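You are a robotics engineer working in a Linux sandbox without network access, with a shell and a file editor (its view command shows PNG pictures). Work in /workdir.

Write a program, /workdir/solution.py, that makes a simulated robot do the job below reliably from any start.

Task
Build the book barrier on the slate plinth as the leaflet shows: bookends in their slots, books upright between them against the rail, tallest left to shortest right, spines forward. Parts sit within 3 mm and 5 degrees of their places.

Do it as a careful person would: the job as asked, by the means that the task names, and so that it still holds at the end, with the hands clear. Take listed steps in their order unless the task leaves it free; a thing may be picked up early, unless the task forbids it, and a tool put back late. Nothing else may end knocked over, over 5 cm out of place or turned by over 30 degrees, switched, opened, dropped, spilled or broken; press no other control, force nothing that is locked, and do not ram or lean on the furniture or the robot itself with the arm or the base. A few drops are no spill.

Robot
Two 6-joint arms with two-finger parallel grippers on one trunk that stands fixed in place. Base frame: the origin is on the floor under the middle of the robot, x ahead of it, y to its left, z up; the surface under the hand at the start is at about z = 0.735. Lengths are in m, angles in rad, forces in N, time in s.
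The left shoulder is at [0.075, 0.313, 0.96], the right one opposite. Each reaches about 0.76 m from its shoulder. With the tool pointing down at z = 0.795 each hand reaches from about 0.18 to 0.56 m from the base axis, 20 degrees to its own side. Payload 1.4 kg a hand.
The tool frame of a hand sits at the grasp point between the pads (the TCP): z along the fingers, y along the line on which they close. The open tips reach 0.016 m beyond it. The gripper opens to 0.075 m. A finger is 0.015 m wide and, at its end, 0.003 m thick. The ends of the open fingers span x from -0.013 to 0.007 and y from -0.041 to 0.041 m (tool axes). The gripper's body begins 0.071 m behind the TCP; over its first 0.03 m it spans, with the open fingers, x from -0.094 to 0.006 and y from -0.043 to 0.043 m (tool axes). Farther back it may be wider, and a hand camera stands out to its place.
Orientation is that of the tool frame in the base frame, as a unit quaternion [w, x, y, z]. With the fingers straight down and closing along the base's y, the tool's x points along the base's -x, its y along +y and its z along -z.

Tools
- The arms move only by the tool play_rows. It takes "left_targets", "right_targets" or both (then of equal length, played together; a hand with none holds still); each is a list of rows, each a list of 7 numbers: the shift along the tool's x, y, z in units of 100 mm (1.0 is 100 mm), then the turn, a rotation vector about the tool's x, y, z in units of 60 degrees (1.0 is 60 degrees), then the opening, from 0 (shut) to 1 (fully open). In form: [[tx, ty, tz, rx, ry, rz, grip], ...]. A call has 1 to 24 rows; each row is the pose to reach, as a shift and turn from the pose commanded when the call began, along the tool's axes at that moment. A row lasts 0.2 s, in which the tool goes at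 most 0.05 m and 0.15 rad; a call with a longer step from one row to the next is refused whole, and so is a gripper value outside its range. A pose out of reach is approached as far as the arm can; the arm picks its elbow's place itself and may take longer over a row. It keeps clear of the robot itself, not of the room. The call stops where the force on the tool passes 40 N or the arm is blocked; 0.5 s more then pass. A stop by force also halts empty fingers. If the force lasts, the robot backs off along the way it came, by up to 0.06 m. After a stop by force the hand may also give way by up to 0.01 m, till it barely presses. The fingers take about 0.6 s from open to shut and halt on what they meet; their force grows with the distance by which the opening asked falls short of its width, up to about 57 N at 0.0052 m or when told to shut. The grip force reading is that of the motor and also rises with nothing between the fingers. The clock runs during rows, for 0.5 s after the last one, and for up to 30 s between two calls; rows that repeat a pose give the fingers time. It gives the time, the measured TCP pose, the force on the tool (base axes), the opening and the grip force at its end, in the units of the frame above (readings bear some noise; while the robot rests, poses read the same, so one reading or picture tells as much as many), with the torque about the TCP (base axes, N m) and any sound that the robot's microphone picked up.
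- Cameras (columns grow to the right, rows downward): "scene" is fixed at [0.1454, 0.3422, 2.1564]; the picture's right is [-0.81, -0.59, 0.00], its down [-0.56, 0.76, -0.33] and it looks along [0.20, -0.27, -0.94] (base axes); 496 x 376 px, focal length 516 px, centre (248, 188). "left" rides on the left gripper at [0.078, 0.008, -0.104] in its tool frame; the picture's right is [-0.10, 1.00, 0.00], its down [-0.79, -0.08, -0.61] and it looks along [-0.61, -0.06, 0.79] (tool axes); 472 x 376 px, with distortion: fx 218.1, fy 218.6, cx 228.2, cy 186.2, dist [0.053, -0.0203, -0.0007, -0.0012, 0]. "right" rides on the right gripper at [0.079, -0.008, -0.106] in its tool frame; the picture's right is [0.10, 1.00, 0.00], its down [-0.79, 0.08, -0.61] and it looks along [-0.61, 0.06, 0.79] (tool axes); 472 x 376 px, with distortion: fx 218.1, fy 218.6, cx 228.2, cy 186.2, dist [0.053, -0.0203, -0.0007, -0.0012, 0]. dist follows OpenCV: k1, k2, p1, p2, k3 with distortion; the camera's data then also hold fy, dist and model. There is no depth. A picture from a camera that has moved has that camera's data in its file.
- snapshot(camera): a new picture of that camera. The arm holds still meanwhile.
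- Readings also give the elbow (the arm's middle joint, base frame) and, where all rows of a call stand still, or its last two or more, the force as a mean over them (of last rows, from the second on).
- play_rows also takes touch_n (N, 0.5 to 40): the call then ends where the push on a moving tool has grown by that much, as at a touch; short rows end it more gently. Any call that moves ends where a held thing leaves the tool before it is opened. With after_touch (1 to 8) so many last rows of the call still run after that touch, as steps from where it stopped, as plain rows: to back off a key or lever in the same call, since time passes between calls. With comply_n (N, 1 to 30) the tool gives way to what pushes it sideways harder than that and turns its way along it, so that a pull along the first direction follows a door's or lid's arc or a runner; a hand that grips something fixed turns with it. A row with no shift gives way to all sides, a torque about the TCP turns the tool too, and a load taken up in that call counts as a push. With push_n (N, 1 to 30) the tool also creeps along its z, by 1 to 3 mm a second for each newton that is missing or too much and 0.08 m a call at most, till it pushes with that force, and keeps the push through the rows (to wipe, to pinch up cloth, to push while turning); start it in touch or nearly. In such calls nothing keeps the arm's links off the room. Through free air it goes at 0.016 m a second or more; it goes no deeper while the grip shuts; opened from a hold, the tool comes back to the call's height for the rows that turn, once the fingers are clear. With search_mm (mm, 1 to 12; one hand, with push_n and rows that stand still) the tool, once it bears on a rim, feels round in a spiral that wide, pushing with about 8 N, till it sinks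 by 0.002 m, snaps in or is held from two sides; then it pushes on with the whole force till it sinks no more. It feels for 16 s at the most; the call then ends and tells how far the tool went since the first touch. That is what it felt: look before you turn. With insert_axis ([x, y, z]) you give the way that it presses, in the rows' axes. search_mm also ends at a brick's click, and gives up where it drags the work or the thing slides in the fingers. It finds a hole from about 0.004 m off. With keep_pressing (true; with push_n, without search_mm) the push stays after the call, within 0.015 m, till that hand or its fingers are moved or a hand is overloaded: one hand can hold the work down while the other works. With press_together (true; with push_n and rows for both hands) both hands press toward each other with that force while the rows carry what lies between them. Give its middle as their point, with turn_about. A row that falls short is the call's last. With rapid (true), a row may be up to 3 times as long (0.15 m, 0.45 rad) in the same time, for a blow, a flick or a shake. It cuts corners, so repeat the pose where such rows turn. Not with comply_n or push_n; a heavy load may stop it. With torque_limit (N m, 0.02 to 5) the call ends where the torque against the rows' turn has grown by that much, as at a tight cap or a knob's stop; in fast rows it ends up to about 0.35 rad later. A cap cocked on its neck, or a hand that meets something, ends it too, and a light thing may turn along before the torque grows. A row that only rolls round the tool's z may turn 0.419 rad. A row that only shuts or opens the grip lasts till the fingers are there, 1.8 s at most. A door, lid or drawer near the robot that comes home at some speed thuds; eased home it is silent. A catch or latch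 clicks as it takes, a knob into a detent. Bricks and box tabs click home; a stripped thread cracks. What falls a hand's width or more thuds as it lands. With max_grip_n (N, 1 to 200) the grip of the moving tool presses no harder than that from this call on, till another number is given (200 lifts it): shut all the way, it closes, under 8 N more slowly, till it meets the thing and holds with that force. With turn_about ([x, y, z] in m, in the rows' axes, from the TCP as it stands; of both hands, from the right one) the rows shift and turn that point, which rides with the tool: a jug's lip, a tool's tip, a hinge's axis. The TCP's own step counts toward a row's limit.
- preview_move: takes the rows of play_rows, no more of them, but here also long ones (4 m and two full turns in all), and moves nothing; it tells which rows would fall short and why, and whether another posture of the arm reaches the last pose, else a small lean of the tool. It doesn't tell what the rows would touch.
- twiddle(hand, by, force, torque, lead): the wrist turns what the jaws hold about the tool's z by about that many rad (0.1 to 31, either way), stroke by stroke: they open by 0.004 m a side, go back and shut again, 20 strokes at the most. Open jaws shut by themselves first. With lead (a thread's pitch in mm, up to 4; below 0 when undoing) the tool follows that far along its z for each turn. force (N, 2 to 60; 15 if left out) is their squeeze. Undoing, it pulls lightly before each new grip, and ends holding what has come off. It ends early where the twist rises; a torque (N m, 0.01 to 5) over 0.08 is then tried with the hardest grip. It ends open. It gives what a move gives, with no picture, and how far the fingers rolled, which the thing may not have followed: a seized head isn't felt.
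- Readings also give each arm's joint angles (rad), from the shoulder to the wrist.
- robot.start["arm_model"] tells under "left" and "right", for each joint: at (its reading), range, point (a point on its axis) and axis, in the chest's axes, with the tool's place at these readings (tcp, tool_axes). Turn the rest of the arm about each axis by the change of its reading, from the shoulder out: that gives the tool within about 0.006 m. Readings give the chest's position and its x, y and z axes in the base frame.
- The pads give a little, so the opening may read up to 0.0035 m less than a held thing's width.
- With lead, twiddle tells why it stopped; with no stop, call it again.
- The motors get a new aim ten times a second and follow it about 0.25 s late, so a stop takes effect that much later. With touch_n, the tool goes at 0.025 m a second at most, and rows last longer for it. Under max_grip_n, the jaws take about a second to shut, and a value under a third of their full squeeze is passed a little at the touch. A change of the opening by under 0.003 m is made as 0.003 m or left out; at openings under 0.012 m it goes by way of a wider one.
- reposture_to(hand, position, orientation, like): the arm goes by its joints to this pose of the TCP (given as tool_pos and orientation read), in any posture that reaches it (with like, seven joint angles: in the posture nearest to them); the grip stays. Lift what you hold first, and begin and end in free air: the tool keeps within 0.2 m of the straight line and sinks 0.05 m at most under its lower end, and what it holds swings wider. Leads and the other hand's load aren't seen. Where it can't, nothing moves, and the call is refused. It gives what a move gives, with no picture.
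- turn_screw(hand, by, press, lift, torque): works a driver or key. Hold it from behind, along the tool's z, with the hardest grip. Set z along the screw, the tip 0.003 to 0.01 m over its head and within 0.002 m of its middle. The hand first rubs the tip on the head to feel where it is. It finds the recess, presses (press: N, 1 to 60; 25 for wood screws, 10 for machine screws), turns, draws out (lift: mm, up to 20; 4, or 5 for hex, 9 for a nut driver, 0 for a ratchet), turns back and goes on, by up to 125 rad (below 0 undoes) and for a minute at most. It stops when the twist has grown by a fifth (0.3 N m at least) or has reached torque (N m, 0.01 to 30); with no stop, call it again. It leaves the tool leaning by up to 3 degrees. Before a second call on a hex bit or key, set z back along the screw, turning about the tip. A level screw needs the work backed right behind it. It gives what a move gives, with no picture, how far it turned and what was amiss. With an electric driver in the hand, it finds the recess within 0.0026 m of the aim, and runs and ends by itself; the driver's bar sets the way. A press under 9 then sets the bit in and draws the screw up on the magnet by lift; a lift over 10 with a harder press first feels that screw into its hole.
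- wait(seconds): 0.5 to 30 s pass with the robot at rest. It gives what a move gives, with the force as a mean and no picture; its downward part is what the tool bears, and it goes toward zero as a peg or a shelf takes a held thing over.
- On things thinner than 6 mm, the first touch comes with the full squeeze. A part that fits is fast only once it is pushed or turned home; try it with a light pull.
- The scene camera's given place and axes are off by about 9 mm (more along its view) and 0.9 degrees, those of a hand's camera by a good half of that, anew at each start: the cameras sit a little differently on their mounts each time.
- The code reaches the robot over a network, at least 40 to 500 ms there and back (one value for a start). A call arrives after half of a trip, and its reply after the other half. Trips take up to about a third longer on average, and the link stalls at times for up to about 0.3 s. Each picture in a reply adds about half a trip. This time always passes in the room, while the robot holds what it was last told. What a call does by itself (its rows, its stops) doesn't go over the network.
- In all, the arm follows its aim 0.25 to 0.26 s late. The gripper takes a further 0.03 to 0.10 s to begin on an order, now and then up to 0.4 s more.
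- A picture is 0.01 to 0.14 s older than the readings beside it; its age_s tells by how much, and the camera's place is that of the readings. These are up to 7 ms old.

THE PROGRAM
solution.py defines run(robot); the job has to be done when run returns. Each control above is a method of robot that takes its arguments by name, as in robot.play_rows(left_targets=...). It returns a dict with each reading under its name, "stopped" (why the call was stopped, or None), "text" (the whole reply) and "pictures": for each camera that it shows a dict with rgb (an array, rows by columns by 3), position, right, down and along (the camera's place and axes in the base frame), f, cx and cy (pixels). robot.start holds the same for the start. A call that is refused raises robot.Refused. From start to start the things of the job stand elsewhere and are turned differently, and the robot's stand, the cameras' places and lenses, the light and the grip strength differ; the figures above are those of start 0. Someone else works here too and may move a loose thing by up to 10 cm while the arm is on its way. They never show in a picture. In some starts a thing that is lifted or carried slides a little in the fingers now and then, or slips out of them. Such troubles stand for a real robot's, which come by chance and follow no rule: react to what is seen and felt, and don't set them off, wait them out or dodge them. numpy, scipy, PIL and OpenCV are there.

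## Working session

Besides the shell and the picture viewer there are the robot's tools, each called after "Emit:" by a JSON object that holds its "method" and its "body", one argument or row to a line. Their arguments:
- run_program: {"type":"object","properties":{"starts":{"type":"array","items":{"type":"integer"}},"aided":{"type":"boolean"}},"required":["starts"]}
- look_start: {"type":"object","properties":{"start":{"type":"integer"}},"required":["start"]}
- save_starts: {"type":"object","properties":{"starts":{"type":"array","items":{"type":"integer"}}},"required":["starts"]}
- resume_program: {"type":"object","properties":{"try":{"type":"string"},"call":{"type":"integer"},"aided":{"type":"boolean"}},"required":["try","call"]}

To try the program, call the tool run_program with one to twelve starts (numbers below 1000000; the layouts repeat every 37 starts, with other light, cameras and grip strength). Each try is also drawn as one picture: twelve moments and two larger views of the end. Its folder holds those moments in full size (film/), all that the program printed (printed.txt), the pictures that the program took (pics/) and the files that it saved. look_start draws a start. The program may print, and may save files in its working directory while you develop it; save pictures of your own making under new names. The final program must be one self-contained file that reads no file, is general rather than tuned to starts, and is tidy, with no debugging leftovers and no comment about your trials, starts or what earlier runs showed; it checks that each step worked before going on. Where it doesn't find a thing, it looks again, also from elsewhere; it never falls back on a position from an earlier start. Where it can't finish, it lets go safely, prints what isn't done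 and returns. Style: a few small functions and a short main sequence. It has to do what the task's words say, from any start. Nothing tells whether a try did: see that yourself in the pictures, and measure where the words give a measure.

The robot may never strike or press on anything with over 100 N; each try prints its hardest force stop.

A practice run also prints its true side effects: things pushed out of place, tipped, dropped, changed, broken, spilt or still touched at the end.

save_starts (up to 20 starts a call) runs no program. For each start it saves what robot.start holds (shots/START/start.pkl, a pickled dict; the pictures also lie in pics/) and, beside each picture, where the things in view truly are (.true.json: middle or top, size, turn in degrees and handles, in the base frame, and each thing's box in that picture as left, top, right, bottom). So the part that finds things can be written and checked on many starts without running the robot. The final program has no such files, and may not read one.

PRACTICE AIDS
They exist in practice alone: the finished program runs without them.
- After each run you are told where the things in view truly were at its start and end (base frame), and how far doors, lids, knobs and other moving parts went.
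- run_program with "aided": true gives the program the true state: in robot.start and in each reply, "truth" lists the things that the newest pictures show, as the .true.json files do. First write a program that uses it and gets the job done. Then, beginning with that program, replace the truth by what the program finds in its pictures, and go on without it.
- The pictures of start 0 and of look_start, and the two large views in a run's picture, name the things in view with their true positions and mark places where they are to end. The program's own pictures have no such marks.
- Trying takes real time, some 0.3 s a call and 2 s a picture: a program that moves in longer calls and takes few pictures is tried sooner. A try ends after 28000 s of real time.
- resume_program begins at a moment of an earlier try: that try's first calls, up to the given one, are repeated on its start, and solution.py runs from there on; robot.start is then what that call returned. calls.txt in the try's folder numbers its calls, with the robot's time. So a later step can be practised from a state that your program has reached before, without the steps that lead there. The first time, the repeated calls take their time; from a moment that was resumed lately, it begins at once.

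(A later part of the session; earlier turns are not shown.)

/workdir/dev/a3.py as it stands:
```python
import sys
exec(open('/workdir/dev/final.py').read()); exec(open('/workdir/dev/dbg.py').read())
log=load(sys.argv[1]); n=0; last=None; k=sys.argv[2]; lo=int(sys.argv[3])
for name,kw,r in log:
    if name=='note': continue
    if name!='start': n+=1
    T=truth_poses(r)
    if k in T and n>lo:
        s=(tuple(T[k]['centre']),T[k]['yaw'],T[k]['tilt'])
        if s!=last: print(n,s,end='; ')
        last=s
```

```bash
cd /workdir && sed -n 360,680p dev/core.py
```

```text
        shown[shown] = self.visible(points[shown], others)
        u, v = np.moveaxis((pixels * shown[..., None]).round().astype(int), -1, 0)
        match = colour_match(self.colours[v, u], spots[:, 6:])
        seen = (area * shown).sum(1) + 1e-12
        return (match * area * shown).sum(1) / seen, seen / (area.sum(1) + 1e-9)

    def pattern(self, points):
        """The picture's fine detail at these points, scaled to length 1 along the last axis."""
        detail = cv2.remap(self.detail, self.project(points).astype(np.float32), None, cv2.INTER_LINEAR)
        return detail / (norm(detail, axis=-1, keepdims=True) + 1e-9)

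    def edges(self, part, others):
        """The part's visible edge points: pixels, normals, and how a twist moves them along their normals."""
        T = part.pose()
        sight = carry(inv(T), self.T[:3, 3]) - part.edges[:, :3]
        faces = (np.einsum("nd,nkd->nk", sight, part.edges[:, 6:12].reshape(-1, 2, 3)) > 0).sum(1)
        facing = (faces >= part.edges[:, 12]) & (faces <= part.edges[:, 13])
        points, along = carry(T, part.edges[:, :3]), part.edges[:, 3:6] @ T[:3, :3].T
        pixels = self.project(points)
        run = np.cumsum(norm(np.diff(pixels, axis=0, prepend=pixels[:1]), axis=1)) // 5
        shown = self.shows(pixels, bool(part.hulls)) & (norm(sight, axis=1) > (0.085 if part.hulls else 0))
        keep = np.flatnonzero(facing & shown & (np.diff(run, prepend=-1) > 0))
        keep = keep[self.visible(points[keep], [o for o in others if o is not part or len(o.hulls) > 1])]
        points, pixels = points[keep], pixels[keep]
        slopes = np.stack([self.project(points + 1e-5 * axis) - pixels for axis in np.eye(3)], 1) / 1e-5
        tangents = np.einsum("nk,nkd->nd", along[keep], slopes)
        normals = tangents[:, ::-1] * (-1, 1) / (norm(tangents, axis=1)[:, None] + 1e-9)
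        pull = np.einsum("nkd,nd->nk", slopes, normals)
        return pixels, normals, np.c_[pull, np.cross(points, pull)], part.edge_ids[keep]

    def contrast(self, pixels, normals, reach):
        """The strength of edges across each normal, at half-pixel steps from -reach to reach."""
        steps = np.arange(-reach - 1, reach + 1.1, 0.5)[:, None]
        tangents, profile = normals[:, ::-1] * (1, -1), 0
        for side in (-3, -1.5, 0, 1.5, 3):
            at = ((pixels + side * tangents)[:, None] + steps * normals[:, None]).astype(np.float32)
            profile += cv2.remap(self.image, at, None, cv2.INTER_LINEAR, borderMode=cv2.BORDER_REPLICATE) / 5
        return norm(profile[:, 4:] - profile[:, :-4], axis=2)

    def nearest_edges(self, pixels, normals, reach):
        """How far along each normal the picture's edge lies, and how well it shows."""
        strength = self.contrast(pixels, normals, reach + 0.5)
        before, here, after = strength[:, :-2], strength[:, 1:-1], strength[:, 2:]
        steps = np.arange(-reach, reach + 0.1, 0.5)
        merit = (here > before) * (here >= after) * np.sqrt(here) * np.exp(-0.8 * (steps / reach) ** 2)
        best = np.arange(len(pixels)), merit.argmax(1)
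        finer = 0.25 * (before - after)[best] / np.minimum((before - 2 * here + after)[best], -1e-6)
        return steps[best[1]] + finer.clip(-0.25, 0.25), ((here[best] - 0.03) / 0.06).clip(0, 1) * (merit[best] > 0)


class Imprint:
    """The pattern on the front of a part as the hand that has just gripped it sees it; it tells how the part slides."""

    def __init__(self, view, part):
        foot, top = ((-BOOK_DEPTH / 2, 0, 0), (-BOOK_DEPTH / 2, 0, part.size[2])) if part.name in BOOKS else SLOPE
        front = np.linspace(foot, top, 160)[6:-12, None] + np.linspace(-0.3, 0.3, 7)[:, None] * (0, part.size[1], 0)
        self.points = front[view.shows(view.project(carry(part.pose(), front)))]
        self.pattern = view.pattern(carry(part.pose(), self.points)[None])[0]
        self.grip = inv(part.pose()) @ view.arm.tool()

    def find(self, view, part):
        """How well the pattern is found again, and the part's new pose in the hand if it has slid."""
        inside = inv(view.arm.tool()) @ part.pose()
        pivot = frame(turn=coords(inside)[3:])

        def poses(slides):
            return np.array([pivot @ frame((x * MM, 0, z * MM), (0, turn * DEG, 0)) @ pivot.T @ inside
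                             for x, z, turn in slides])

        def merit(slides):
            T = view.arm.tool() @ poses(slides)
            found = view.pattern(self.points @ T[:, :3, :3].transpose(0, 2, 1) + T[:, None, :3, 3]) @ self.pattern
            return found - np.square(slides) @ (2e-3, 1e-4, 2e-4) / (1 + np.square(slides)[:, 1] / 150)

        def refine(slide):
            simplex = slide + np.vstack([np.zeros(3), 0.5 * np.eye(3)])
            return minimize(lambda s: -merit([s])[0], slide, method="Nelder-Mead",
                            options={"initial_simplex": simplex, "xatol": 0.03})

        best = refine(np.zeros(3))
        if best.fun > -0.75:
            grid = box(np.arange(-40, 9, 4), np.arange(-85, 4, 1), np.arange(-10, 46, 2))
            merits = np.concatenate([merit(some) for some in np.array_split(grid, 60)])
            best = min([best, *map(refine, grid[np.argsort(-merits)[:4]])], key=lambda result: result.fun)
        return -best.fun, poses([best.x])[0] if -best.fun > merit([np.zeros(3)])[0] + 0.06 else None


def search(views, part, others):
    """Standing poses around the plinth at which the part's colours stand out in the pictures, the best first."""
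    def match(poses, spots=part.spots, in_front=()):
        matches, shares = np.transpose([view.likeness(spots, poses, in_front) for view in views], (1, 0, 2))
        return (matches * shares).sum(0) / (shares.sum(0) + 0.2 * len(views) ** 0.5)

    def standing_out(poses, *args):
        beside = [match(poses @ frame((0, k * max(0.04, np.ptp(part.edges[:, 1])), 0)), *args) for k in (1, -1)]
        return match(poses, *args) - 0.8 * np.minimum(*beside)

    step, rng, found = 0.01 if part.size else 0.02, np.random.default_rng(0), []
    grid = box(np.arange(0.33, 0.76, step), np.arange(-0.6, 0.6, step), [BOARD_Z])
    for other in others:
        local = carry(inv(other.pose()), grid)[:, :2]
        free = (np.abs(local) > np.ptp(other.edges[:, :2], axis=0) / 2 + (0.04, 0.008)).any(1)
        if other.name == "plinth":
            on_top = (np.abs(local) < (0.06, 0.14)).all(1)
            grid[on_top, 2] += PLINTH_TOP
            own_side = (local[:, 0] < 0.25) & ((local[:, 1] > 0) == (part.name == "left bookend"))
            free = (free | on_top) & (local[:, 0] < 0.18 if part.name in BOOKS else own_side)
        grid = grid[free]
    poses = np.tile(np.eye(4), (len(grid), 1, 1))
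    poses[:, :3, 3] = grid
    merits = standing_out(poses, part.spots[:48])
    for _ in range(3):
        best = np.r_[grid[merits.argmax()], 0, 0, 0]
        merits[(np.abs(grid - best[:3]) < (6.1 * step, 2.1 * step, 1)).all(1)] = -1
        for size in (1, 0.6, 0.3):
            tries = best + rng.normal(size=(60, 6)) * size * (2 * step, 0.6 * step, 0, 0, 0, 10 * DEG)
            rated = match(np.array([frame(t[:3], t[3:]) for t in tries])) - 0.4 * tries[:, 5] ** 2
            best = tries[np.argsort(-rated)[:4]].mean(0)
        pose = frame(best[:3], best[3:])
        found.append((standing_out(pose[None], part.spots, others)[0], pose))
    return sorted(found, key=lambda result: -result[0])


class World:
    """Where the parts and the arms truly are: one Kalman filter, fed with the edges in the hands' pictures."""

    def __init__(self, robot):
        self.robot, self.parts = robot, make_kit()
        self.plinth = self.parts["plinth"]
        self.arms = {side: Arm(robot, side) for side in ("left", "right")}
        things = [*self.arms.values(), *self.parts.values()]
        self.x, first = np.zeros(sum(len(thing.state) for thing in things)), 0
        self.P = np.zeros((len(self.x), len(self.x)))
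        for thing in things:
            last = first + len(thing.state)
            thing.index, thing.state, first = np.arange(first, last), self.x[first:last], last
        for arm in self.arms.values():
            spread = np.r_[DEG * np.repeat([1, 2.3], [4, 3]), [PLAY] * 7, MM * np.array([7, 7, 4]),
                           DEG * np.array([0.3, 0.6, 0.5]), [5 * MM] * 3, [0.5 * DEG] * 3]
            self.P[arm.index, arm.index] = spread ** 2

    def known(self):
        return [part for part in self.parts.values() if part.known]

    def missing(self):
        return [name for name, part in self.parts.items() if not part.known]

    def put(self, part, T, spread, holder=None):
        """Starts the estimate of a part afresh, measured from the plinth or from the hand that holds it."""
        shared = self.P[self.plinth.index]
        self.P = self.P - shared.T @ inv(shared[:, self.plinth.index] + 1e-12 * np.eye(6)) @ shared
        part.T, part.holder, part.known, part.state[:] = T, holder, True, 0
        self.P[part.index], self.P[:, part.index] = 0, 0
        self.doubt(part, spread)

    def doubt(self, part, spread):
        """Notes that a part may have moved by so many mm along and degrees about its axes."""
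        self.P[part.index, part.index] += np.square(np.multiply(spread, [MM] * 3 + [DEG] * 3))
        part.sure = False

    def loosen(self, arm, extra=0.0):
        """Forgets the joints' play as far as the arm has moved since it was last seen."""
        moved, play = np.abs(arm.joints() - arm.seen_at), arm.index[7:14]
        kept = np.exp(-2 * moved.max() - np.minimum(30 * moved, 0.1))
        arm.seen_at = arm.joints()
        self.x[play] *= kept
        self.P[play] *= kept[:, None]
        self.P[:, play] *= kept
        self.P[play, play] += (1 - kept ** 2) * PLAY ** 2 + extra ** 2

    def lever(self, part, view):
        """How each state twists the part against the camera."""
        A = np.zeros((6, len(self.x)))
        for arm, sign in ((view.arm, -1), (part.holder, 1)):
            if arm:
                J = arm.true_chain(arm.joints())[1]
                A[:, arm.index[:20]] += sign * np.c_[J, J, np.eye(6)]
        A[:, view.arm.index[20:]] -= twists(view.T)
        if part.known:
            A[:, part.index] += twists(part.pose())
        return A

    def outlines(self, view, parts):
        """The visible edge points of these parts: pixels, normals, how the states move them, weights,
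        how far off they may be, and owners."""
        view.update()
        others, found = self.known(), []
        for owner, part in enumerate(parts):
            pixels, normals, pull, ids = view.edges(part, others)
            weight = 1 / (1 + np.bincount(ids)[ids] / 12)
            blur = np.hypot(1, 0.5 * MM * norm(pull[:, :3], axis=1) * bool(part.hulls))
            found.append((pixels, normals, pull @ self.lever(part, view), weight, blur, np.full(len(ids), owner)))
        return [np.concatenate(column) for column in zip(*found)]

    def align(self, view, parts):
        """Finds the likeliest overlay of these parts on the picture by a random search within the doubt."""
        pixels, normals, J, weight, _, _ = self.outlines(view, parts)
        if len(pixels) < 8:
            return 0
        sizes, ways = np.linalg.eigh(self.P)
        root, rng = ways * np.sqrt(sizes.clip(0)), np.random.default_rng(0)
        _, gains, ways = np.linalg.svd(J @ root / np.sqrt(len(J)), full_matrices=False)
        if gains[0] < 0.6:
            return 0
        basis = root @ ways[:np.clip((gains > 0.3).sum(), 2, 8)].T
        moves, reach = J @ basis, int(min(3.5 * norm(gains) + 3, 40))
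        strength = ((view.contrast(pixels, normals, reach) - 0.025) / 0.1).clip(0, 1) ** 0.7
        strength = (strength - 0.7 * gaussian_filter1d(strength, 10)) * weight[:, None]
        results = []
        for _ in range(4):
            mean, spread = np.zeros(basis.shape[1]), 1.5 * np.eye(basis.shape[1])
            for _ in range(8):
                blur = np.clip(0.5 * np.sqrt(np.mean(np.sum(moves @ spread * moves, 1))), 1.2, 4)
                tries = rng.multivariate_normal(mean, spread, 500)
                at = (2 * (tries @ moves.T + reach)).round().astype(int).clip(0, 4 * reach)
                merit = gaussian_filter1d(strength, blur)[np.arange(len(J)), at].sum(1) - 0.15 * (tries ** 2).sum(1)
                best = tries[np.argsort(-merit)[:25]]
                mean, spread = best.mean(0), 1.3 * np.cov(best.T)
            results.append((merit.max(), mean))
        self.x += basis @ max(results, key=lambda result: result[0])[1]
        return gains[0]

    def settle(self, view, parts, lead=0.0):
        """Overlays these parts on the picture and rates each. Returns the fit of all, and the states and
        covariance that it implies; the filter itself stays as it was."""
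        prior, P, good = self.x.copy(), self.P, np.zeros(1)
        self.x += lead
        if self.align(view, parts) > 4:
            self.align(view, parts)
        for reach in (3, 2, 1.5):
            pixels, normals, J, weight, blur, owners = self.outlines(view, parts)
            if len(pixels) < 8:
                P, good, owners = self.P, np.zeros(1), np.full(1, -1)
                break
            misses, trust = view.nearest_edges(pixels, normals, reach)
            left, drift = misses, self.x - prior
            for _ in range(3):
                weights = weight * trust / (1 + (left / (0.35 * reach * blur)) ** 2) ** 2 / (0.4 * blur) ** 2
                P = np.linalg.solve(np.eye(len(P)) + self.P @ (J.T * weights) @ J, self.P)
                step = P @ (J.T @ (weights * (misses + J @ drift))) - drift
                left = misses - J @ step
            self.x += step
            good = trust * np.exp(-(left / (0.8 * blur)) ** 2)
        view.update()
        for owner, part in enumerate(parts):
            part.shown = (owners == owner).sum()
            part.fit = good[owners == owner].sum() / max(part.shown, 1)
            if part.known:
                others = [other for other in self.known() if other is not part]
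                part.match = view.likeness(part.spots, part.pose()[None], others)[0][0]
        x, self.x[:] = self.x.copy(), prior
        return good.mean(), x, (P + P.T) / 2

    def fuse(self, view, parts, lead=0.0, least=0.42, likeness=0.0):
        """Takes in what the picture says of these parts, if their edges and colours fit it."""
        fit, x, P = self.settle(view, parts, lead)
        if fits := fit >= least and parts[0].match >= likeness:
            self.x[:], self.P = x, P
        view.update()
        return fits

    def reorient(self, view, part):
        """Takes in a picture in which a known part shows far from where the arm's readings put it."""
        A = inv(twists(part.pose())) @ self.lever(part, view)
        gain = self.P @ A.T @ inv(A @ self.P @ A.T + np.diag(np.repeat([8 * MM, 3 * DEG], 3) ** 2))
        return any(self.fuse(view, [part], gain @ coords(inv(part.pose()) @ pose), 0.55)
                   for _, pose in search([view], part, []))

    def find(self, views, part):
        """Searches the pictures for a part whose place is not known."""
        merit, pose = search(views, part, self.known())[0]
        if merit > 0.15:
            self.put(part, pose, (10, 4, 0, 0, 0, 5) if part.size else (15, 15, 0, 0, 0, 4))
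        return part.known

    def snapshot(self, arm):
        for each in self.arms.values():
            self.loosen(each)
        view = View(arm, self.robot.snapshot(camera=arm.side)["pictures"][arm.side], self.arms.values())
        if arm.read("grip_width") > OPEN - 0.3 * MM:
            self.fuse(view, [arm.outline], least=0.6)
            view.cover(self.arms.values())
        return view

    def follow(self, view, part):
        """Takes in how a held part has slid in the fingers, and makes sure that the grip is still good."""
        found, inside = part.imprint.find(view, part)
        if found >= 0.42 and inside is not None:
            self.put(part, inside, (0.7, 0.3, 0.5, 0.3, 0.5, 0.3), part.holder)
        grip = inv(part.pose()) @ view.arm.tool()
        if found < 0.42 or gap(grip, part.imprint.grip) > 0.032 or grip[2, 3] > part.size[2] - MM:
            raise Trouble(f"the {part.name} has slipped in the fingers")

    def look(self, arm, target=None, least=0.42, likeness=0.0):
        """Takes a picture with this hand and brings all that shows well in it, and the target, up to date."""
        view = self.snapshot(arm)
        for part in self.known():
            if part.holder is arm:
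                if part.imprint:
                    self.follow(view, part)
                self.fuse(view, [part])
            elif not part.fixed:
                self.P[part.index, part.index] += np.square((0.1 * MM, 0.1 * MM, 0, 0, 0, 0.1 * DEG))
        landmarks = [part for part in self.known() if part.sure]
        view.placed = bool(landmarks) and self.fuse(view, landmarks)
        for part in landmarks:
            if view.placed and not part.fixed and part.shown >= 50 and part.fit + part.match < 0.45:
                part.known = part.sure = False
        for part in sorted(self.known(), key=lambda part: part is not target):
            if part is target:
                part.sure = part.sure or self.fuse(view, [part], 0.0, least, likeness)
            elif view.placed and not (part.sure or part.holder) and len(view.edges(part, self.known())[0]) >= 70:
                part.sure = self.fuse(view, [part], least=0.55, likeness=0.3)
        return view
```

```bash
cd /workdir && cat dev/dbg.py; cat dev/build.sh
```

```text
import pickle, time, os, sys, glob, re
np.set_printoptions(precision=4,suppress=True,linewidth=200)
def load(path):
    out=[]
    with open(path+'/log.pkl','rb') as f:
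        while True:
            try: out.append(pickle.load(f))
            except Exception: return out
class Logged:
    def __init__(s,robot):
        s.robot=robot; s.start=robot.start; s.Refused=robot.Refused; s.f=open('log.pkl','wb'); s.n=0
        pickle.dump(('start',{},robot.start),s.f)
    def note(s,**kw): pickle.dump(('note',kw,None),s.f); s.f.flush()
    def __getattr__(s,name):
        def call(**kw):
            r=getattr(s.robot,name)(**kw); s.n+=1; s.last=r
            pickle.dump((name,kw,r),s.f); s.f.flush()
            return r
        return call
class Fake:
    def __init__(s,start): s.start=start
def shots(path):
    log=load(path); last=log[0][2]; out=[]
    for n,kw,r in log[1:]:
        if r is None: continue
        if n=='snapshot': out.append((kw['camera'],r['pictures'][kw['camera']],last))
        elif 'left_tool_pos' in r: last=r
    return log[0][2],out
def layout(n):
    n%=37; dx,dy=(0,0) if n in (0,2,10,14,29) else (.05,0) if n in (1,9,13,16,19,21,26) else (.05,.05) if n in (22,27,32) else (0,.05)
    at=dict(black=(.437,-.249),white=(.437,.338),green=(.437,-.371),yellow=(.437,.216),blue=(.425,.399),pink=(.425,-.31),brown=(.425,.277),orange=(.425,-.188),plinth=(.43,.014),board=(.505,.014))
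    at['left bookend']=(.6,.284); at['right bookend']=(.6,-.256)
    return {k:np.array([x+dx,y+dy]) for k,(x,y) in at.items()}
def draw(W,view,parts=None,s=2,gamma=0.7,text=''):
    im=cv2.resize((255*np.clip(view.image[:,:,::-1]*0.85,0,1)**gamma).astype(np.uint8),None,fx=s,fy=s,interpolation=cv2.INTER_CUBIC)
    for c in cv2.findContours(1-view.free,cv2.RETR_LIST,cv2.CHAIN_APPROX_SIMPLE)[0]: cv2.polylines(im,[(c*s).astype(np.int32)],True,(255,120,0),1)
    parts=W.known() if parts is None else parts
    if parts:
        px,nn,J,sh,bl,ow=W.outlines(view,parts)
        if len(px):
            off,w=view.nearest_edges(px,nn,2)
            for uv,n,w_,o in zip(px,nn,w,off):
                t=np.array([n[1],-n[0]])*1.2; a=((uv-t+.5)*s-.5)*16; b=((uv+t+.5)*s-.5)*16
                cv2.line(im,tuple(a.astype(int)),tuple(b.astype(int)),(0,255,0) if w_>0.3 and abs(o)<0.8 else (0,0,255),1,cv2.LINE_AA,4)
    im=im[::-1,::-1].copy(); cv2.putText(im,text,(5,18),0,0.6,(0,255,255),1,cv2.LINE_AA); return im
def sheet(ims,ncol,path):
    ims=list(ims)
    while len(ims)%ncol: ims.append(np.zeros_like(ims[0]))
    cv2.imwrite(path,np.vstack([np.hstack(ims[i:i+ncol]) for i in range(0,len(ims),ncol)]))
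LOG=None
def say(*a):
    global LOG
    if LOG is None: LOG=open('notes.txt','w')
    LOG.write(' '.join(map(str,a))+'\n'); LOG.flush()
def mmdeg(T): return np.round(coords(T)*np.repeat([1000,1/DEG],3),1)
def instrument():

    look0=World.look; move0=Arm.move; count=[0]
    def look(self,arm,*a,**k):
        v=look0(self,arm,*a,**k); n=self.robot.n
        cv2.imwrite(f'v{n:03d}.jpg',draw(self,v,text=f'{n} {arm.side}'),[1,88])
        say(f'#{n} look {arm.side} placed={v.placed}',' '.join(f'{p.name[:3]}{p.name[-1]}:{p.shown}/{p.fit:.2f}/{getattr(p,"match",0):.2f}'+('' if p.sure else '?') for p in self.known() if p.shown>8 and len(v.edges(p,self.known())[0])>8))
        self.robot.note(n=n,x=self.x.copy(),P=self.P.astype(np.float32),parts={p.name:(p.T,p.holder and p.holder.side,p.known,p.sure) for p in self.parts.values()},white=arm.white)
        return v
    def play(self,aim,*a,**k):
        try: play0(self,aim,*a,**k)
        finally:
            T=self.tool(); goal=GOAL.get(self.side) if KEEP else GOAL.pop(self.side,None)
            e='' if goal is None else f'err {np.round((T[:3,3]-goal[:3,3])*1000,1)} {np.round(coords(T@inv(goal))[3:]/DEG,1)}'
            extra=[l for l in self.reply['text'].splitlines() if not l.startswith(('time_s','left_','right_','chest','left joints','right joints','truth'))]
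            say(f'#{self.robot.n} {self.side[0]} at {np.round(T[:3,3]*1000,1)}',e,'F',self.read('contact_force'),'g',self.read('grip_width'),*[l[:200] for l in extra])
    def move(self,goal,*a,**k): GOAL[self.side]=goal; move0(self,goal,*a,**k)
    def close_in(self,goal,*a,**k):
        GOAL[self.side]=goal; KEEP.append(1)
        try: close0(self,goal,*a,**k)
        finally: KEEP.clear(); GOAL.pop(self.side,None)
    play0=Arm.play; close0=Arm.close_in; GOAL={}; KEEP=[]
    World.look=look; Arm.move=move; Arm.play=play; Arm.close_in=close_in
def checkpoint(W,name):
    r=W.robot; W.robot=None
    for a in W.arms.values(): a.robot=None
    st=dict(x=W.x.copy(),P=W.P.copy(),n=r.n,
        parts={k:{f:(v.side if f=='holder' and v else vars(v) if f=='imprint' and v else v) for f,v in vars(p).items() if f not in('edges','edge_ids','hulls','spots','state','index','size')} for k,p in W.parts.items()},
        arms={k:{f:v for f,v in vars(a).items() if f not in('robot','state','index','outline')} for k,a in W.arms.items()},start=r.start)
    pickle.dump(st,open(f'ck_{name}.pkl','wb')); say(f'checkpoint {name} at call {r.n}')
    W.robot=r
    for a in W.arms.values(): a.robot=r
def restore(robot,path):
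    st=pickle.load(open(path,'rb')); robot.start=st['start']; robot.n=st['n']; W=World(robot); W.x[:]=st['x']; W.P=st['P']
    for k,d in st['arms'].items(): vars(W.arms[k]).update(d)
    for k,d in st['parts'].items():
        vars(W.parts[k]).update(d); W.parts[k].holder=W.arms.get(d['holder'])
        if d.get('imprint'): W.parts[k].imprint=Imprint.__new__(Imprint); vars(W.parts[k].imprint).update(d['imprint'])
    return W
def truth_poses(reply):
    out={}
    t=reply.get('truth') or []
    if isinstance(t,dict): t=[x for v in t.values() for x in (v if isinstance(v,list) else [v])]
    for t in t:
        if not isinstance(t,dict) or 'name' not in t: continue
        n=t['name']
        if 'bookend' in n: k='left bookend' if t['centre'][1]>0.04 else 'right bookend'
        elif 'pocket' in n: k=n.split()[0]
        elif 'plinth' in n: k='plinth'
        else: continue
        out[k]=t
    return out
TRUE={}
def compare(W,names=None):
    T=truth_poses(W.robot.last); 
    if 'plinth' in T: TRUE['plinth']=T['plinth']
    m=re.search(r'start(\d+)$',os.getcwd())
    if m and 'plinth' not in TRUE: TRUE['plinth']=dict(centre=[*layout(int(m[1]))['plinth'],0.77])
    if 'plinth' not in TRUE or not W.parts['plinth'].known: return
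    o=np.array(TRUE['plinth']['centre'])*(1,1,0)+(0,0,BOARD_Z); back=inv(W.parts['plinth'].pose())
    for k,t in T.items():
        p=W.parts[k]
        if k=='plinth' or not p.known or (names and k not in names): continue
        E=back@p.pose(); c=carry(E,np.array([0,0,p.size[2]/2])); tr=np.array(t['centre'])-o
        say(f'      {k}: est {np.round(c*1000,1)} rot {mmdeg(E)[3:]}  true {np.round(tr*1000)} yaw {(t["yaw"]+180)%180-90:.1f} tilt {t["tilt"]}  diff {np.round((c-tr)*1000,1)}')
def replay(path):
    """yields (n, W, view) for each logged look, with the state after that look"""
    log=load(path); start=log[0][2]
    if 'left' not in start.get('pictures',{}) or 'right' not in start['pictures']: start=pickle.load(open(sorted(glob.glob(path+'/ck_*.pkl'))[0],'rb'))['start']
    W=World(Fake(start)); last={s:start for s in W.arms}; snap=None
    for name,kw,r in log[1:]:
        if name=='snapshot': snap=(kw['camera'],r)
        elif name=='note':
            W.x[:]=kw['x']; W.P=kw['P'].astype(float)
            for k,(T,h,known,sure) in kw['parts'].items(): p=W.parts[k]; p.T,p.holder,p.known,p.sure=T,W.arms.get(h),known,sure
            for s,a in W.arms.items(): a.reply=last[s]; a.seen_at=a.joints()
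            a=W.arms[snap[0]]; a.white=kw['white']; v=View(a,snap[1]['pictures'][snap[0]],W.arms.values()); v.reply=snap[1]
            yield kw['n'],W,v
        elif 'left_tool_pos' in r:
            for s in W.arms:
                if s+'_targets' in kw: last[s]=r

def hooks():
    g=globals(); instrument()
    def wrap(name,before=None,after=None):
        f=g[name]
        def w(*a,**k):
            say('>>',name,*[x.name for x in a if isinstance(x,Part)])
            if before: before(*a)
            try: r=f(*a,**k)
            except Trouble as t:
                say('!!',name,t); raise
            if after: after(*a)
            return r
        g[name]=w
    def done(W,part):
        say('== done',part.name,np.round(offset(W,part),1),f'cpu {time.process_time():.0f} wall {time.time()-T0:.0f}'); checkpoint(W,part.name.split()[0])
    wrap('install',after=done)
    for n in ('survey','inspect','grip_book','grip_end','pick_up','bring','set_down','push','line_up','insert','put_back','let_go'): wrap(n)
    wrap('review',after=lambda W:[say('== review',k,np.round(offset(W,W.parts[k]),1),W.parts[k].fixed,W.parts[k].shown,round(W.parts[k].fit,2)) for k in PLACES])
    look1=World.look
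    def look(self,arm,target=None,*a,**k):
        v=look1(self,arm,target,*a,**k)
        for p in self.known():
            if p.holder is arm or p is target:
                if self.plinth.known and abs(offset(self,p)[1])<40: say('      off',p.name,np.round(offset(self,p),1))
                compare(self,[p.name])
        return v
    World.look=look
    find0=Imprint.find
    def find(self,view,part):
        was=inv(view.arm.tool())@part.pose(); r=find0(self,view,part)
        say(f'      imprint {r[0]:.2f}','' if r[1] is None else f'SLID {mmdeg(inv(was)@r[1])}'); return r
    Imprint.find=find
    search0=search
    def srch(views,part,others):
        r=search0(views,part,others); say('      search',part.name,[(round(float(m),2),*np.round(T[:2,3],3).tolist()) for m,T in r]); return r
    g['search']=srch
    p0=print
    def pr(*a,**k): p0(*a,**k); say('PRINT',*a)
    g['print']=pr
T0=time.time()
class Faulty(Logged):
    """practice only: lets held things slide in mid-move"""
    RATE=0.45
    def __init__(s,robot):
        super().__init__(robot); s.rng=np.random.default_rng(); s.plan={}; s.weak=set(); s.last=robot.start; s.shut={}
    def play_rows(s,**kw):
        (key,rows),=kw.items(); side=key.split('_')[0]; w=s.last.get(side+'_grip_width') or s.w[side]
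        shut=rows[-1][6]==0
        if shut and not s.shut.get(side): s.plan[side]=(s.rng.integers(2,6) if s.rng.random()<s.RATE else -1)
        s.shut[side]=shut
        if side in s.weak: kw['max_grip_n']=200; s.weak.discard(side)
        if shut and w>0.012:
            s.plan[side]-=1
            if s.plan[side]==0:
                if len(rows)<4: s.plan[side]=1
                elif s.rng.random()<0.3:
                    kw['max_grip_n']=float(s.rng.uniform(2.5,6)); s.weak.add(side); say('FAULT weak',kw['max_grip_n'])
                else:
                    i=int(s.rng.integers(0,max(1,len(rows)-4))) if s.rng.random()<0.5 else 0; k=int(s.rng.integers(2,5))
                    for r in rows[i:i+k]: r[:]=[*r[:6],(w+0.0012)/OPEN]
                    rows[-1]=[*rows[-1][:6],0.0]; say('FAULT open rows',i,k,'of',len(rows))
        r=Logged.__getattr__(s,'play_rows')(**kw); s.w={x:r[x+'_grip_width'] for x in('left','right')}
        return r
#!/bin/bash
# build.sh final | debug
cd /workdir
cat dev/core.py dev/task.py > dev/final.py
if [ "$1" = final ]; then cp dev/final.py solution.py; else
{ cat dev/final.py; echo; cat dev/dbg.py; [ "$1" = fault ] && echo "WRAP=Faulty" || echo "WRAP=Logged"; cat <<'EOT'
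_run=run
def run(robot):
    hooks(); _run(WRAP(robot))
EOT
} > solution.py; fi
python -m py_compile solution.py && wc -l solution.py
```

```bash
cd /workdir && for s in 62 65; do echo "=== $s"; grep -n "FAULT\|!!\|PRINT" runs/035_start$s/notes.txt | head -20 | cut -c1-170; done
```

```text
=== 62
63:FAULT open rows 0 4 of 4
66:!! bring the left bookend has slipped in the fingers
67:!! insert the left bookend has slipped in the fingers
68:PRINT Starting over with the left bookend: the left bookend has slipped in the fingers.
171:FAULT weak 4.358094125944848
178:!! bring the black has slipped in the fingers
179:PRINT Starting over with the black: the black has slipped in the fingers.
206:FAULT weak 3.7951483451282266
386:FAULT weak 4.657849395131503
703:FAULT open rows 0 4 of 7
706:!! bring the pink has slipped in the fingers
707:PRINT Starting over with the pink: the pink has slipped in the fingers.
853:PRINT Starting over with the pink: cannot find the pink, orange.
1018:PRINT Starting over with the pink: cannot find the pink, orange.
1184:PRINT Starting over with the pink: cannot find the pink, orange.
1350:PRINT Starting over with the pink: cannot find the pink, orange.
1514:PRINT Starting over with the pink: cannot find the pink, orange.
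1515:!! install the pink could not be placed
1516:PRINT Stopped: the pink could not be placed.
1519:PRINT Not seen in place: pink, brown, orange, right bookend.
=== 65
135:FAULT open rows 0 3 of 6
221:FAULT open rows 0 4 of 4
268:FAULT open rows 0 4 of 4
309:FAULT weak 3.9419026147599956
722:FAULT open rows 1 4 of 8
725:!! bring the pink has slipped in the fingers
726:PRINT Starting over with the pink: the pink has slipped in the fingers.
874:PRINT Starting over with the pink: cannot find the pink, orange.
1038:PRINT Starting over with the pink: cannot find the pink, orange.
1204:PRINT Starting over with the pink: cannot find the pink, orange.
1370:PRINT Starting over with the pink: cannot find the pink, orange.
1536:PRINT Starting over with the pink: cannot find the pink, orange.
1537:!! install the pink could not be placed
1538:PRINT Stopped: the pink could not be placed.
1541:PRINT Not seen in place: pink, brown, orange, right bookend.
```

```bash
cd /workdir && sed -n 688,730p runs/035_start62/notes.txt | cut -c1-200; echo; sed -n 712,745p runs/035_start65/notes.txt | cut -c1-200
```

```text
#357 look right placed=True plih:10/0.58/0.49 pink:75/0.90/0.59? orae:177/0.70/0.36 rigd:26/0.55/0.51
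      pink: est [  -3.5 -325.3   72.9] rot [-0.1 -0.  -0.3]  true [  -5. -324.   73.] yaw 0.0 tilt 0  diff [ 1.5 -1.3 -0.1]
#358 r at [ 359.3 -259.1  865.7] err [-0.3 -0.6 -1.4] [-0.3  0.3  0. ] F [ 0.1  0.4 -3.6] g 0.0235
      imprint 0.99 
#359 look right placed=True plih:11/0.62/0.49 pink:75/0.90/0.62? orae:219/0.64/0.37 rigd:29/0.61/0.54
      pink: est [  -4.7 -326.1   86.3] rot [-0.2  0.3 -0.5]  true [  -6. -325.   87.] yaw 0.0 tilt 1  diff [ 1.3 -1.1 -0.7]
>> bring pink
#360 r at [ 359.8 -258.9 1004.1] err [ 1.1  0.3 -2.9] [ 0.1  0.1 -0.1] F [-0.4  0.5 -1.8] g 0.0235
      imprint 0.97 
#361 look right placed=True plih:24/0.97/0.27 pink:75/0.76/0.64? orae:93/0.78/0.55 rigd:67/0.66/0.68
      pink: est [  -4.4 -325.7  227.1] rot [-0.4  0.4 -0.4]  true [  -6. -325.  226.] yaw 0.0 tilt 1  diff [ 1.6 -0.7  1.1]
#362 r at [ 341.8  -88.6 1006.7] err [ 0.1  1.  -0.3] [-0.1  0.1  0.1] F [-0.7 -0.5 -1.8] g 0.0235
      imprint 0.95 
#363 look right placed=True plih:31/0.88/0.23 blak:27/0.76/0.35 whie:40/0.63/0.52 gren:58/0.88/0.26 yelw:92/0.74/0.44 blue:129/0.72/0.47 pink:75/0.79/0.62? orae:64/0.82/0.31 rigd:81/0.65/0.61
      pink: est [ -17.9 -155.1  228.1] rot [ 0.1  0.3 -0.1]  true [ -21. -155.  228.] yaw 0.0 tilt 0  diff [ 3.1 -0.1  0.1]
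FAULT open rows 0 4 of 7
#364 r at [350.5 -84.6 939.3] err [ 8.8  4.9 15.1] [ 1.9 -2.6 -0.6] F [0.2 0.  0.1] g 0.0 heard: thud
      imprint 0.24 SLID [-4.3  0.  -7.2  0.   2.3  0. ]
!! bring the pink has slipped in the fingers
PRINT Starting over with the pink: the pink has slipped in the fingers.
>> put_back pink
>> let_go pink
#366 r at [350.4 -84.3 939.3]  F [0.2 0.3 0.2] g 0.0401
#367 r at [ 298.9 -381.1 1030.9] err [-1.1 -1.1  0.9] [-0.3  0.1 -0.2] F [ 0.2  0.4 -0.5] g 0.0751
>> inspect pink
#368 r at [320.5 -81.5 969.2] err [ 0.7 -0.3  0.2] [-0.  -0.1  0.1] F [-0.7 -0.7  0.1] g 0.0751
#369 look right placed=True plih:100/0.65/0.51 blak:65/0.84/0.51 whie:107/0.61/0.54 gren:140/0.72/0.51 yelw:124/0.66/0.54 blue:141/0.69/0.51 pink:117/0.33/0.05? rigd:23/0.60/0.62
      pink: est [  -6.2 -148.2   73. ] rot [ 0.   0.  -0.9]  true [ -19. -244.   37.] yaw 35.0 tilt 90  diff [12.8 95.8 36. ]
      search pink [(0.44, 0.397, -0.139), (0.44, 0.425, -0.12), (0.32, 0.422, -0.194)]
#370 r at [321.2 -82.  993.2] err [ 0.2 -0.4 -2.7] [-0.1  0.2 -0. ] F [ 0.3 -0.2 -0.1] g 0.0751
#371 r at [ 312.2 -138.   994.9] err [ 1.6  1.3 -1. ] [-0.1  0.4 -0. ] F [0.4 0.4 1.5] g 0.0751
#372 r at [ 310.4 -139.4  968.7] err [-0.2 -0.1 -0.3] [-0.3  0.5 -0.1] F [0.8 0.9 0.7] g 0.0751
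#373 look right placed=True plih:124/0.73/0.49 blak:16/0.61/0.08 whie:43/0.60/0.36 gren:83/0.81/0.46 yelw:117/0.71/0.45 blue:159/0.66/0.42 pink:100/0.20/0.72? rigd:72/0.76/0.78
      pink: est [ -16.1 -206.2   73. ] rot [ 0.   0.  -1.2]  true [ -19. -244.   37.] yaw 35.0 tilt 90  diff [ 2.9 37.8 36. ]
      search pink [(0.48, 0.393, -0.133), (0.45, 0.417, -0.148), (0.41, 0.418, -0.211)]
#374 r at [ 309.5 -139.   994.2] err [-0.5 -0.7 -1.8] [-0.  -0.   0.1] F [-2.5 -2.1 -1.8] g 0.0751
#375 r at [ 306.3 -133.3  995.1] err [-0.4 -0.1 -1. ] [-0.1  0.4  0.3] F [-0.1 -0.2 -0.6] g 0.0751
#376 r at [ 305.9 -133.6  969.1] err [-0.8 -0.4  0.1] [-0.   0.4  0.4] F [0.  0.4 0.9] g 0.0751
#377 look right placed=True plih:124/0.74/0.53 blak:20/0.70/0.16 whie:56/0.59/0.44 gren:94/0.82/0.49 yelw:123/0.69/0.49 blue:152/0.67/0.44 pink:133/0.27/0.68? rigd:74/0.73/0.78
      pink: est [ -20. -200.   73.] rot [ 0.   0.  10.2]  true [ -19. -244.   37.] yaw 35.0 tilt 90  diff [-1. 44. 36.]
      search pink [(0.45, 0.414, -0.148), (0.42, 0.427, -0.223), (0.42, 0.418, -0.213)]
>> survey
#378 r at [ 304.9 -134.4  993.2] err [-1.2 -0.1 -2.8] [-0.2  0.2  0. ] F [ 0.4 -0.6  0.2] g 0.0751

      pink: est [  -5.2 -325.1   84.6] rot [0.1 0.2 0.2]  true [  -6. -324.   85.] yaw 0.0 tilt 0  diff [ 0.8 -1.1 -0.4]
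>> bring pink
#370 r at [ 370.4 -258.9 1005.3] err [ 1.7  0.  -2. ] [ 0.1 -0.3  0. ] F [-1.6 -0.6 -3.2] g 0.0236
      imprint 0.98 
#371 look right placed=True plih:26/0.87/0.20 pink:67/0.75/0.62? orae:86/0.32/0.29 rigd:69/0.51/0.64
      pink: est [  -2.8 -321.8  226.2] rot [ 0.4 -0.1  0.7]  true [  -6. -324.  227.] yaw 0.0 tilt 0  diff [ 3.2  2.2 -0.8]
#372 r at [ 354.3  -89.1 1004.8] err [-0.1  0.  -2.5] [ 0.1 -0.1  0.2] F [-0.5  0.  -1.7] g 0.0236
      imprint 0.96 
#373 look right placed=True plih:32/0.88/0.18 blak:24/0.69/0.41 whie:38/0.65/0.51 gren:53/0.78/0.41 yelw:86/0.65/0.66 blue:130/0.66/0.64 pink:68/0.71/0.63? orae:58/0.65/0.28 rigd:82/0.62/0.57
      pink: est [ -17.5 -158.6  228.7] rot [ 0.1 -0.1 -0. ]  true [ -21. -159.  229.] yaw 0.0 tilt 0  diff [ 3.5  0.4 -0.3]
FAULT open rows 1 4 of 8
#374 r at [362.1 -83.7 928. ] err [ 7.7  5.4 13.8] [ 1.9 -2.9 -0.6] F [ 1.1  0.1 -0.2] g 0.0 heard: thud
      imprint 0.27 SLID [ 17.5   0.  -21.5  -0.   -8.1   0. ]
!! bring the pink has slipped in the fingers
PRINT Starting over with the pink: the pink has slipped in the fingers.
>> put_back pink
>> let_go pink
#376 r at [361.4 -84.  928. ]  F [-0.2  0.2  0.5] g 0.04
#377 r at [ 299.6 -377.  1030.4] err [-0.4  3.   0.4] [-0.3  0.2 -0.1] F [-0.3  0.6 -0.6] g 0.075
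>> inspect pink
#378 r at [330.3 -83.9 967.8] err [-0.7 -3.1 -1.2] [ 0.4 -0.2  0. ] F [-0.6 -1.6 -0.9] g 0.075
#379 look right placed=True plih:95/0.48/0.52 blak:73/0.82/0.64 whie:117/0.65/0.55 gren:136/0.65/0.55 yelw:117/0.59/0.52 blue:137/0.59/0.53 pink:110/0.26/0.06? rigd:22/0.62/0.49
      pink: est [  -8.1 -147.3   73. ] rot [ 0.   0.  -0.6]  true [ -19. -242.   37.] yaw 32.0 tilt 90  diff [10.9 94.7 36. ]
      search pink [(0.48, 0.415, -0.112), (0.45, 0.408, -0.138), (0.3, 0.436, -0.186)]
#380 r at [329.3 -86.9 991.7] err [-2.2 -2.8 -4.4] [-0.3  0.3 -0.2] F [-1.6 -0.3 -0.5] g 0.075
#381 r at [ 329.5 -100.2  995.1] err [-0.8 -2.1 -1. ] [ 0.1  0.1 -0.2] F [-0.2 -0.3  0.6] g 0.075
#382 r at [ 328.  -113.1  995.3] err [-1.  -1.  -0.7] [-0.3 -0.1 -0.1] F [0.4 1.  0.1] g 0.075
#383 r at [ 327.8 -113.7  969.3] err [-1.2 -1.5  0.3] [-0.2 -0.3 -0.1] F [1.3 0.2 0. ] g 0.075
#384 look right placed=True plih:132/0.57/0.48 blak:38/0.76/0.59 whie:78/0.64/0.55 gren:119/0.69/0.52 yelw:126/0.59/0.52 blue:148/0.61/0.55 pink:97/0.20/0.63? rigd:58/0.54/0.66
      pink: est [ -10.  -178.6   73. ] rot [0.  0.  4.2]  true [ -19. -242.   37.] yaw 32.0 tilt 90  diff [ 9.  63.4 36. ]
      search pink [(0.41, 0.412, -0.138), (0.38, 0.415, -0.174), (0.35, 0.433, -0.197)]
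#385 r at [ 326.3 -114.5  990.8] err [-1.2 -2.  -5.2] [-0.3  0.4 -0.2] F [-0.2  0.  -0.2] g 0.075
#386 r at [ 327.1 -125.5  995.1] err [ 0.4 -0.2 -0.8] [-0.1 -0.1 -0.1] F [0.8 0.5 0.1] g 0.075
#387 r at [ 325.3 -139.   993.7] err [-0.4 -0.9 -2.2] [-0.3  0.2 -0. ] F [-1.4 -0.6  0.1] g 0.075
```

```bash
cd /workdir && for s in 66 68 63 74 75; do echo "=== $s"; grep -n "FAULT\|!!\|PRINT" runs/035_start$s/notes.txt | head -24 | cut -c1-130; done
```

```text
=== 66
143:FAULT open rows 0 2 of 11
146:!! bring the black has slipped in the fingers
147:PRINT Starting over with the black: the black has slipped in the fingers.
329:FAULT open rows 0 4 of 5
332:!! bring the white has slipped in the fingers
333:PRINT Starting over with the white: the white has slipped in the fingers.
575:PRINT Starting over with the white: cannot find the white, yellow, blue, brown.
926:PRINT Starting over with the white: cannot find the white, yellow, blue, brown.
1295:PRINT Starting over with the white: cannot find the white, yellow, blue, brown.
1662:PRINT Starting over with the white: cannot find the white, yellow, blue, brown.
2026:PRINT Starting over with the white: cannot find the white, yellow, blue, brown.
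2027:!! install the white could not be placed
2028:PRINT Stopped: the white could not be placed.
2032:PRINT Not seen in place: white, green, yellow, blue, pink, brown, orange, right bookend.
=== 68
144:FAULT open rows 5 2 of 11
147:!! bring the black has slipped in the fingers
148:PRINT Starting over with the black: the black has slipped in the fingers.
176:FAULT open rows 0 3 of 6
182:!! bring the right arm finds no free way
183:PRINT Starting over with the black: the right arm finds no free way.
353:PRINT Starting over with the black: cannot find the orange.
518:PRINT Starting over with the black: cannot find the orange.
684:PRINT Starting over with the black: cannot find the orange.
850:PRINT Starting over with the black: cannot find the orange.
851:!! install the black could not be placed
852:PRINT Stopped: the black could not be placed.
855:PRINT Not seen in place: black, white, green, yellow, blue, pink, brown, orange, right bookend.
=== 63
60:!! pick_up the left bookend has slipped in the fingers
61:!! grip_end the left bookend has slipped in the fingers
62:PRINT Starting over with the left bookend: the left bookend has slipped in the fingers.
195:PRINT Starting over with the left bookend: cannot find the left bookend.
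335:PRINT Starting over with the left bookend: cannot find the left bookend.
484:PRINT Starting over with the left bookend: cannot find the left bookend.
629:PRINT Starting over with the left bookend: cannot find the left bookend.
767:PRINT Starting over with the left bookend: cannot find the left bookend.
768:!! install the left bookend could not be placed
769:PRINT Stopped: the left bookend could not be placed.
773:PRINT Not seen in place: left bookend, black, white, green, yellow, blue, pink, brown, orange, right bookend.
=== 74
70:FAULT open rows 3 4 of 13
73:!! bring the left bookend has slipped in the fingers
74:!! insert the left bookend has slipped in the fingers
75:PRINT Starting over with the left bookend: the left bookend has slipped in the fingers.
112:FAULT open rows 0 4 of 6
115:!! bring the left bookend has slipped in the fingers
116:!! insert the left bookend has slipped in the fingers
117:PRINT Starting over with the left bookend: the left bookend has slipped in the fingers.
155:FAULT open rows 0 3 of 11
158:!! bring the left bookend has slipped in the fingers
159:!! insert the left bookend has slipped in the fingers
160:PRINT Starting over with the left bookend: the left bookend has slipped in the fingers.
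180:!! grip_end the left bookend is not where it was
181:PRINT Starting over with the left bookend: the left bookend is not where it was.
195:!! grip_end the left bookend is not where it was
196:PRINT Starting over with the left bookend: the left bookend is not where it was.
210:!! grip_end the left bookend is not where it was
211:PRINT Starting over with the left bookend: the left bookend is not where it was.
212:!! install the left bookend could not be placed
213:PRINT Stopped: the left bookend could not be placed.
216:PRINT Not seen in place: left bookend, black, white, green, yellow, blue, pink, brown, orange, right bookend.
=== 75
130:FAULT weak 3.2698026923428136
199:FAULT open rows 0 2 of 4
549:FAULT open rows 0 3 of 4
553:!! set_down the yellow has slipped in the fingers
554:!! line_up the yellow has slipped in the fingers
555:PRINT Starting over with the yellow: the yellow has slipped in the fingers.
585:FAULT weak 4.713690665129564
680:!! bring stopped in row 6 (left hand): the held thing left the tool; the commanded pose is now the measured one
681:PRINT Starting over with the blue: stopped in row 6 (left hand): the held thing left the tool; the commanded pose is now the m
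796:FAULT open rows 2 4 of 14
799:!! bring the pink has slipped in the fingers
800:PRINT Starting over with the pink: the pink has slipped in the fingers.
1067:FAULT open rows 0 2 of 4
1132:FAULT weak 3.5516583136313162
1144:!! bring stopped in row 5 (right hand): the held thing left the tool; the commanded pose is now the measured one
1145:!! insert stopped in row 5 (right hand): the held thing left the tool; the commanded pose is now the measured one
1146:PRINT Starting over with the right bookend: stopped in row 5 (right hand): the held thing left the tool; the commanded pose i
1256:PRINT Starting over with the right bookend: cannot find the right bookend.
1393:PRINT Starting over with the right bookend: cannot find the right bookend.
1520:PRINT Starting over with the right bookend: cannot find the right bookend.
1643:PRINT Starting over with the right bookend: cannot find the right bookend.
1772:PRINT Starting over with the right bookend: cannot find the right bookend.
1773:!! install the right bookend could not be placed
1774:PRINT Stopped: the right bookend could not be placed.
```

```bash
cd /workdir && sed -n 44,84p runs/035_start63/notes.txt | cut -c1-220; python dev/a3.py runs/035_start63 "left bookend" 25 | tr ';' '\n' | head -20
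```

```text
      left bookend: est [173.8 271.1  82.5] rot [ 0.   0.  -0.6]  true [170. 270.  82.] yaw 0.0 tilt 0  diff [3.8 1.1 0.5]
>> grip_end left bookend
#26 l at [613.1 260.  949.3] err [-1.  -1.  -4.7] [0.2 0.3 0.1] F [-0.6  0.7 -0.5] g 0.075
#27 l at [624.7 285.  952.4] err [-1.6 -0.8 -1.7] [-0.1  0.1 -0.1] F [ 0.  -0.1  0.8] g 0.075
#28 l at [626.6 284.7 916.9] err [ 0.3 -1.1  2.9] [ 0.  -0.1  0.1] F [ 0.4 -0.1  0.4] g 0.075
#29 look left placed=False lefd:119/0.74/0.63
      left bookend: est [172.4 270.3  82.5] rot [0.  0.  0.3]  true [170. 270.  82.] yaw 0.0 tilt 0  diff [2.4 0.3 0.5]
#30 l at [661.2 284.1 901.8] err [-0.5 -0.9  1.8] [ 0.1 -0.1 -0.3] F [-1.7  0.7 -0.9] g 0.04
#31 l at [662.3 284.6 902.4] err [ 0.6 -0.4  2.4] [ 0.1 -0.4 -0.2] F [ 0.9 -0.4  0. ] g 0.04
#32 l at [661.1 284.8 899.4] err [-0.7 -0.2 -0.6] [-0.   0.2  0.4] F [-0.1  0.5  0.8] g 0.04
>> pick_up left bookend
#33 l at [661.1 284.8 899.2]  F [-1.4  0.5 -0.6] g 0.0179
#34 look left placed=False lefd:98/0.74/0.71?
      left bookend: est [172.6 270.   83.8] rot [ 0.  -0.1  0.4]  true [170. 270.  82.] yaw 0.0 tilt 0  diff [2.6 0.  1.8]
#35 l at [671.6 283.9 926.2] err [10.3 -1.   9.9] [-0.1 -2.7 -0. ] F [ 2.6 -0.1 -0.9] g 0.0176
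      imprint 0.77 SLID [-40.8   0.  -23.1   0.   12.5   0. ]
!! pick_up the left bookend has slipped in the fingers
!! grip_end the left bookend has slipped in the fingers
PRINT Starting over with the left bookend: the left bookend has slipped in the fingers.
>> put_back left bookend
#37 l at [668.4 282.9 952.6] err [-3.3 -0.9 -4.8] [ 0.   0.9 -0.1] F [-3.9  0.3 -6.2] g 0.0174
#38 l at [655.1 282.7 950.5] err [-1.2 -1.  -7. ] [-0.1  1.2 -0.3] F [ 1.7  0.4 -4.7] g 0.0174
#39 l at [639.3 283.3 949.9] err [-1.4 -0.1 -7.3] [-0.1  1.  -0.2] F [ 1.8  0.6 -4.6] g 0.0174
#40 l at [640.1 283.9 943.3] err [-0.7  0.5  3.1] [-0.2 -0.  -0.1] F [ 1.2 -0.5 -4.4] g 0.0174
#41 l at [641.9 284.2 940.6] err [1.8 0.3 7.4] [ 0.1 -0.9 -0.1] F [ 0.4 -0.3  0.8] g 0.0174
#42 l at [642.1 284.6 940.3] err [2.  0.7 9.7] [ 0.1 -1.2  0.1] F [ 1.2 -0.3  2.2] g 0.0174
#43 l at [642.6 284.9 940.5] err [0.5 0.3 0.1] [ 0.  -0.2  0. ] F [-2.  -0.3 -1. ] g 0.0174
>> let_go left bookend
#44 l at [642.7 283.1 940.9]  F [-0.7 -0.4 -0.3] g 0.0344
#45 l at [642.2 283.6 975. ] err [-0.5  0.6 -7.1] [-0.   0.4 -0. ] F [-0.2  0.5 -0.5] g 0.0344
#46 l at [ 301.7  379.1 1029.2] err [ 1.7 -0.9 -0.8] [-0.3  0.2 -0.1] F [-0.1  0.5 -0.6] g 0.0745
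#47 r at [ 300.6 -380.8 1029.9] err [ 0.6 -0.8 -0.1] [-0.2  0.1 -0.1] F [ 0.2 -0.3  0.6] g 0.075
>> inspect left bookend
#48 l at [583.2 234.2 963.9] err [-1.3 -0.2  0.9] [ 0.1  0.1 -0.2] F [-2.3  0.1  0.1] g 0.0745
#49 l at [584.7 233.8 957.1] err [ 0.2 -0.6  3.1] [ 0.  -0.2 -0.3] F [0.5 0.8 0. ] g 0.0745
#50 look left placed=True whie:69/0.72/0.44 yelw:37/0.96/0.26 bron:20/0.84/0.14 lefd:86/0.24/0.01?
      left bookend: est [157.1 269.9  82.5] rot [0.  0.  0.4]  true [321. 271.  36.] yaw 0.0 tilt 90  diff [-163.9   -1.1   46.5]
      search left bookend [(0.35, 0.483, 0.324), (-0.0, 0.558, 0.472), (-0.02, 0.506, 0.374)]
#51 l at [510.1 252.8 959.9] err [-0.7 -0.6 -2.6] [ 0.1  0.2 -0.1] F [ 2.  -1.1  0.4] g 0.0745
#52 l at [439.7 273.9 961.4] err [ 1.9 -0.3 -1.1] [ 0.2  0.  -0.1] F [ 0.3 -0.6  0.7] g 0.0745
#53 l at [438.1 274.3 954.4] err [0.3 0.1 0.4] [ 0.2  0.2 -0.1] F [-0.8 -0.1  0.6] g 0.0745
26 ((0.65, 0.284, 0.826), -90.0, 0)
 35 ((0.646, 0.284, 0.827), -90.0, 0)
 37 ((0.658, 0.284, 0.847), -90.0, 11)
 38 ((0.653, 0.284, 0.843), -90.0, 15)
 39 ((0.646, 0.284, 0.842), -90.0, 20)
 40 ((0.647, 0.284, 0.836), -90.0, 20)
 41 ((0.648, 0.284, 0.836), -90.0, 20)
 42 ((0.648, 0.284, 0.836), -90.0, 19)
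 43 ((0.649, 0.284, 0.836), -90.0, 19)
 44 ((0.801, 0.285, 0.78), -90.0, 90)
 
```

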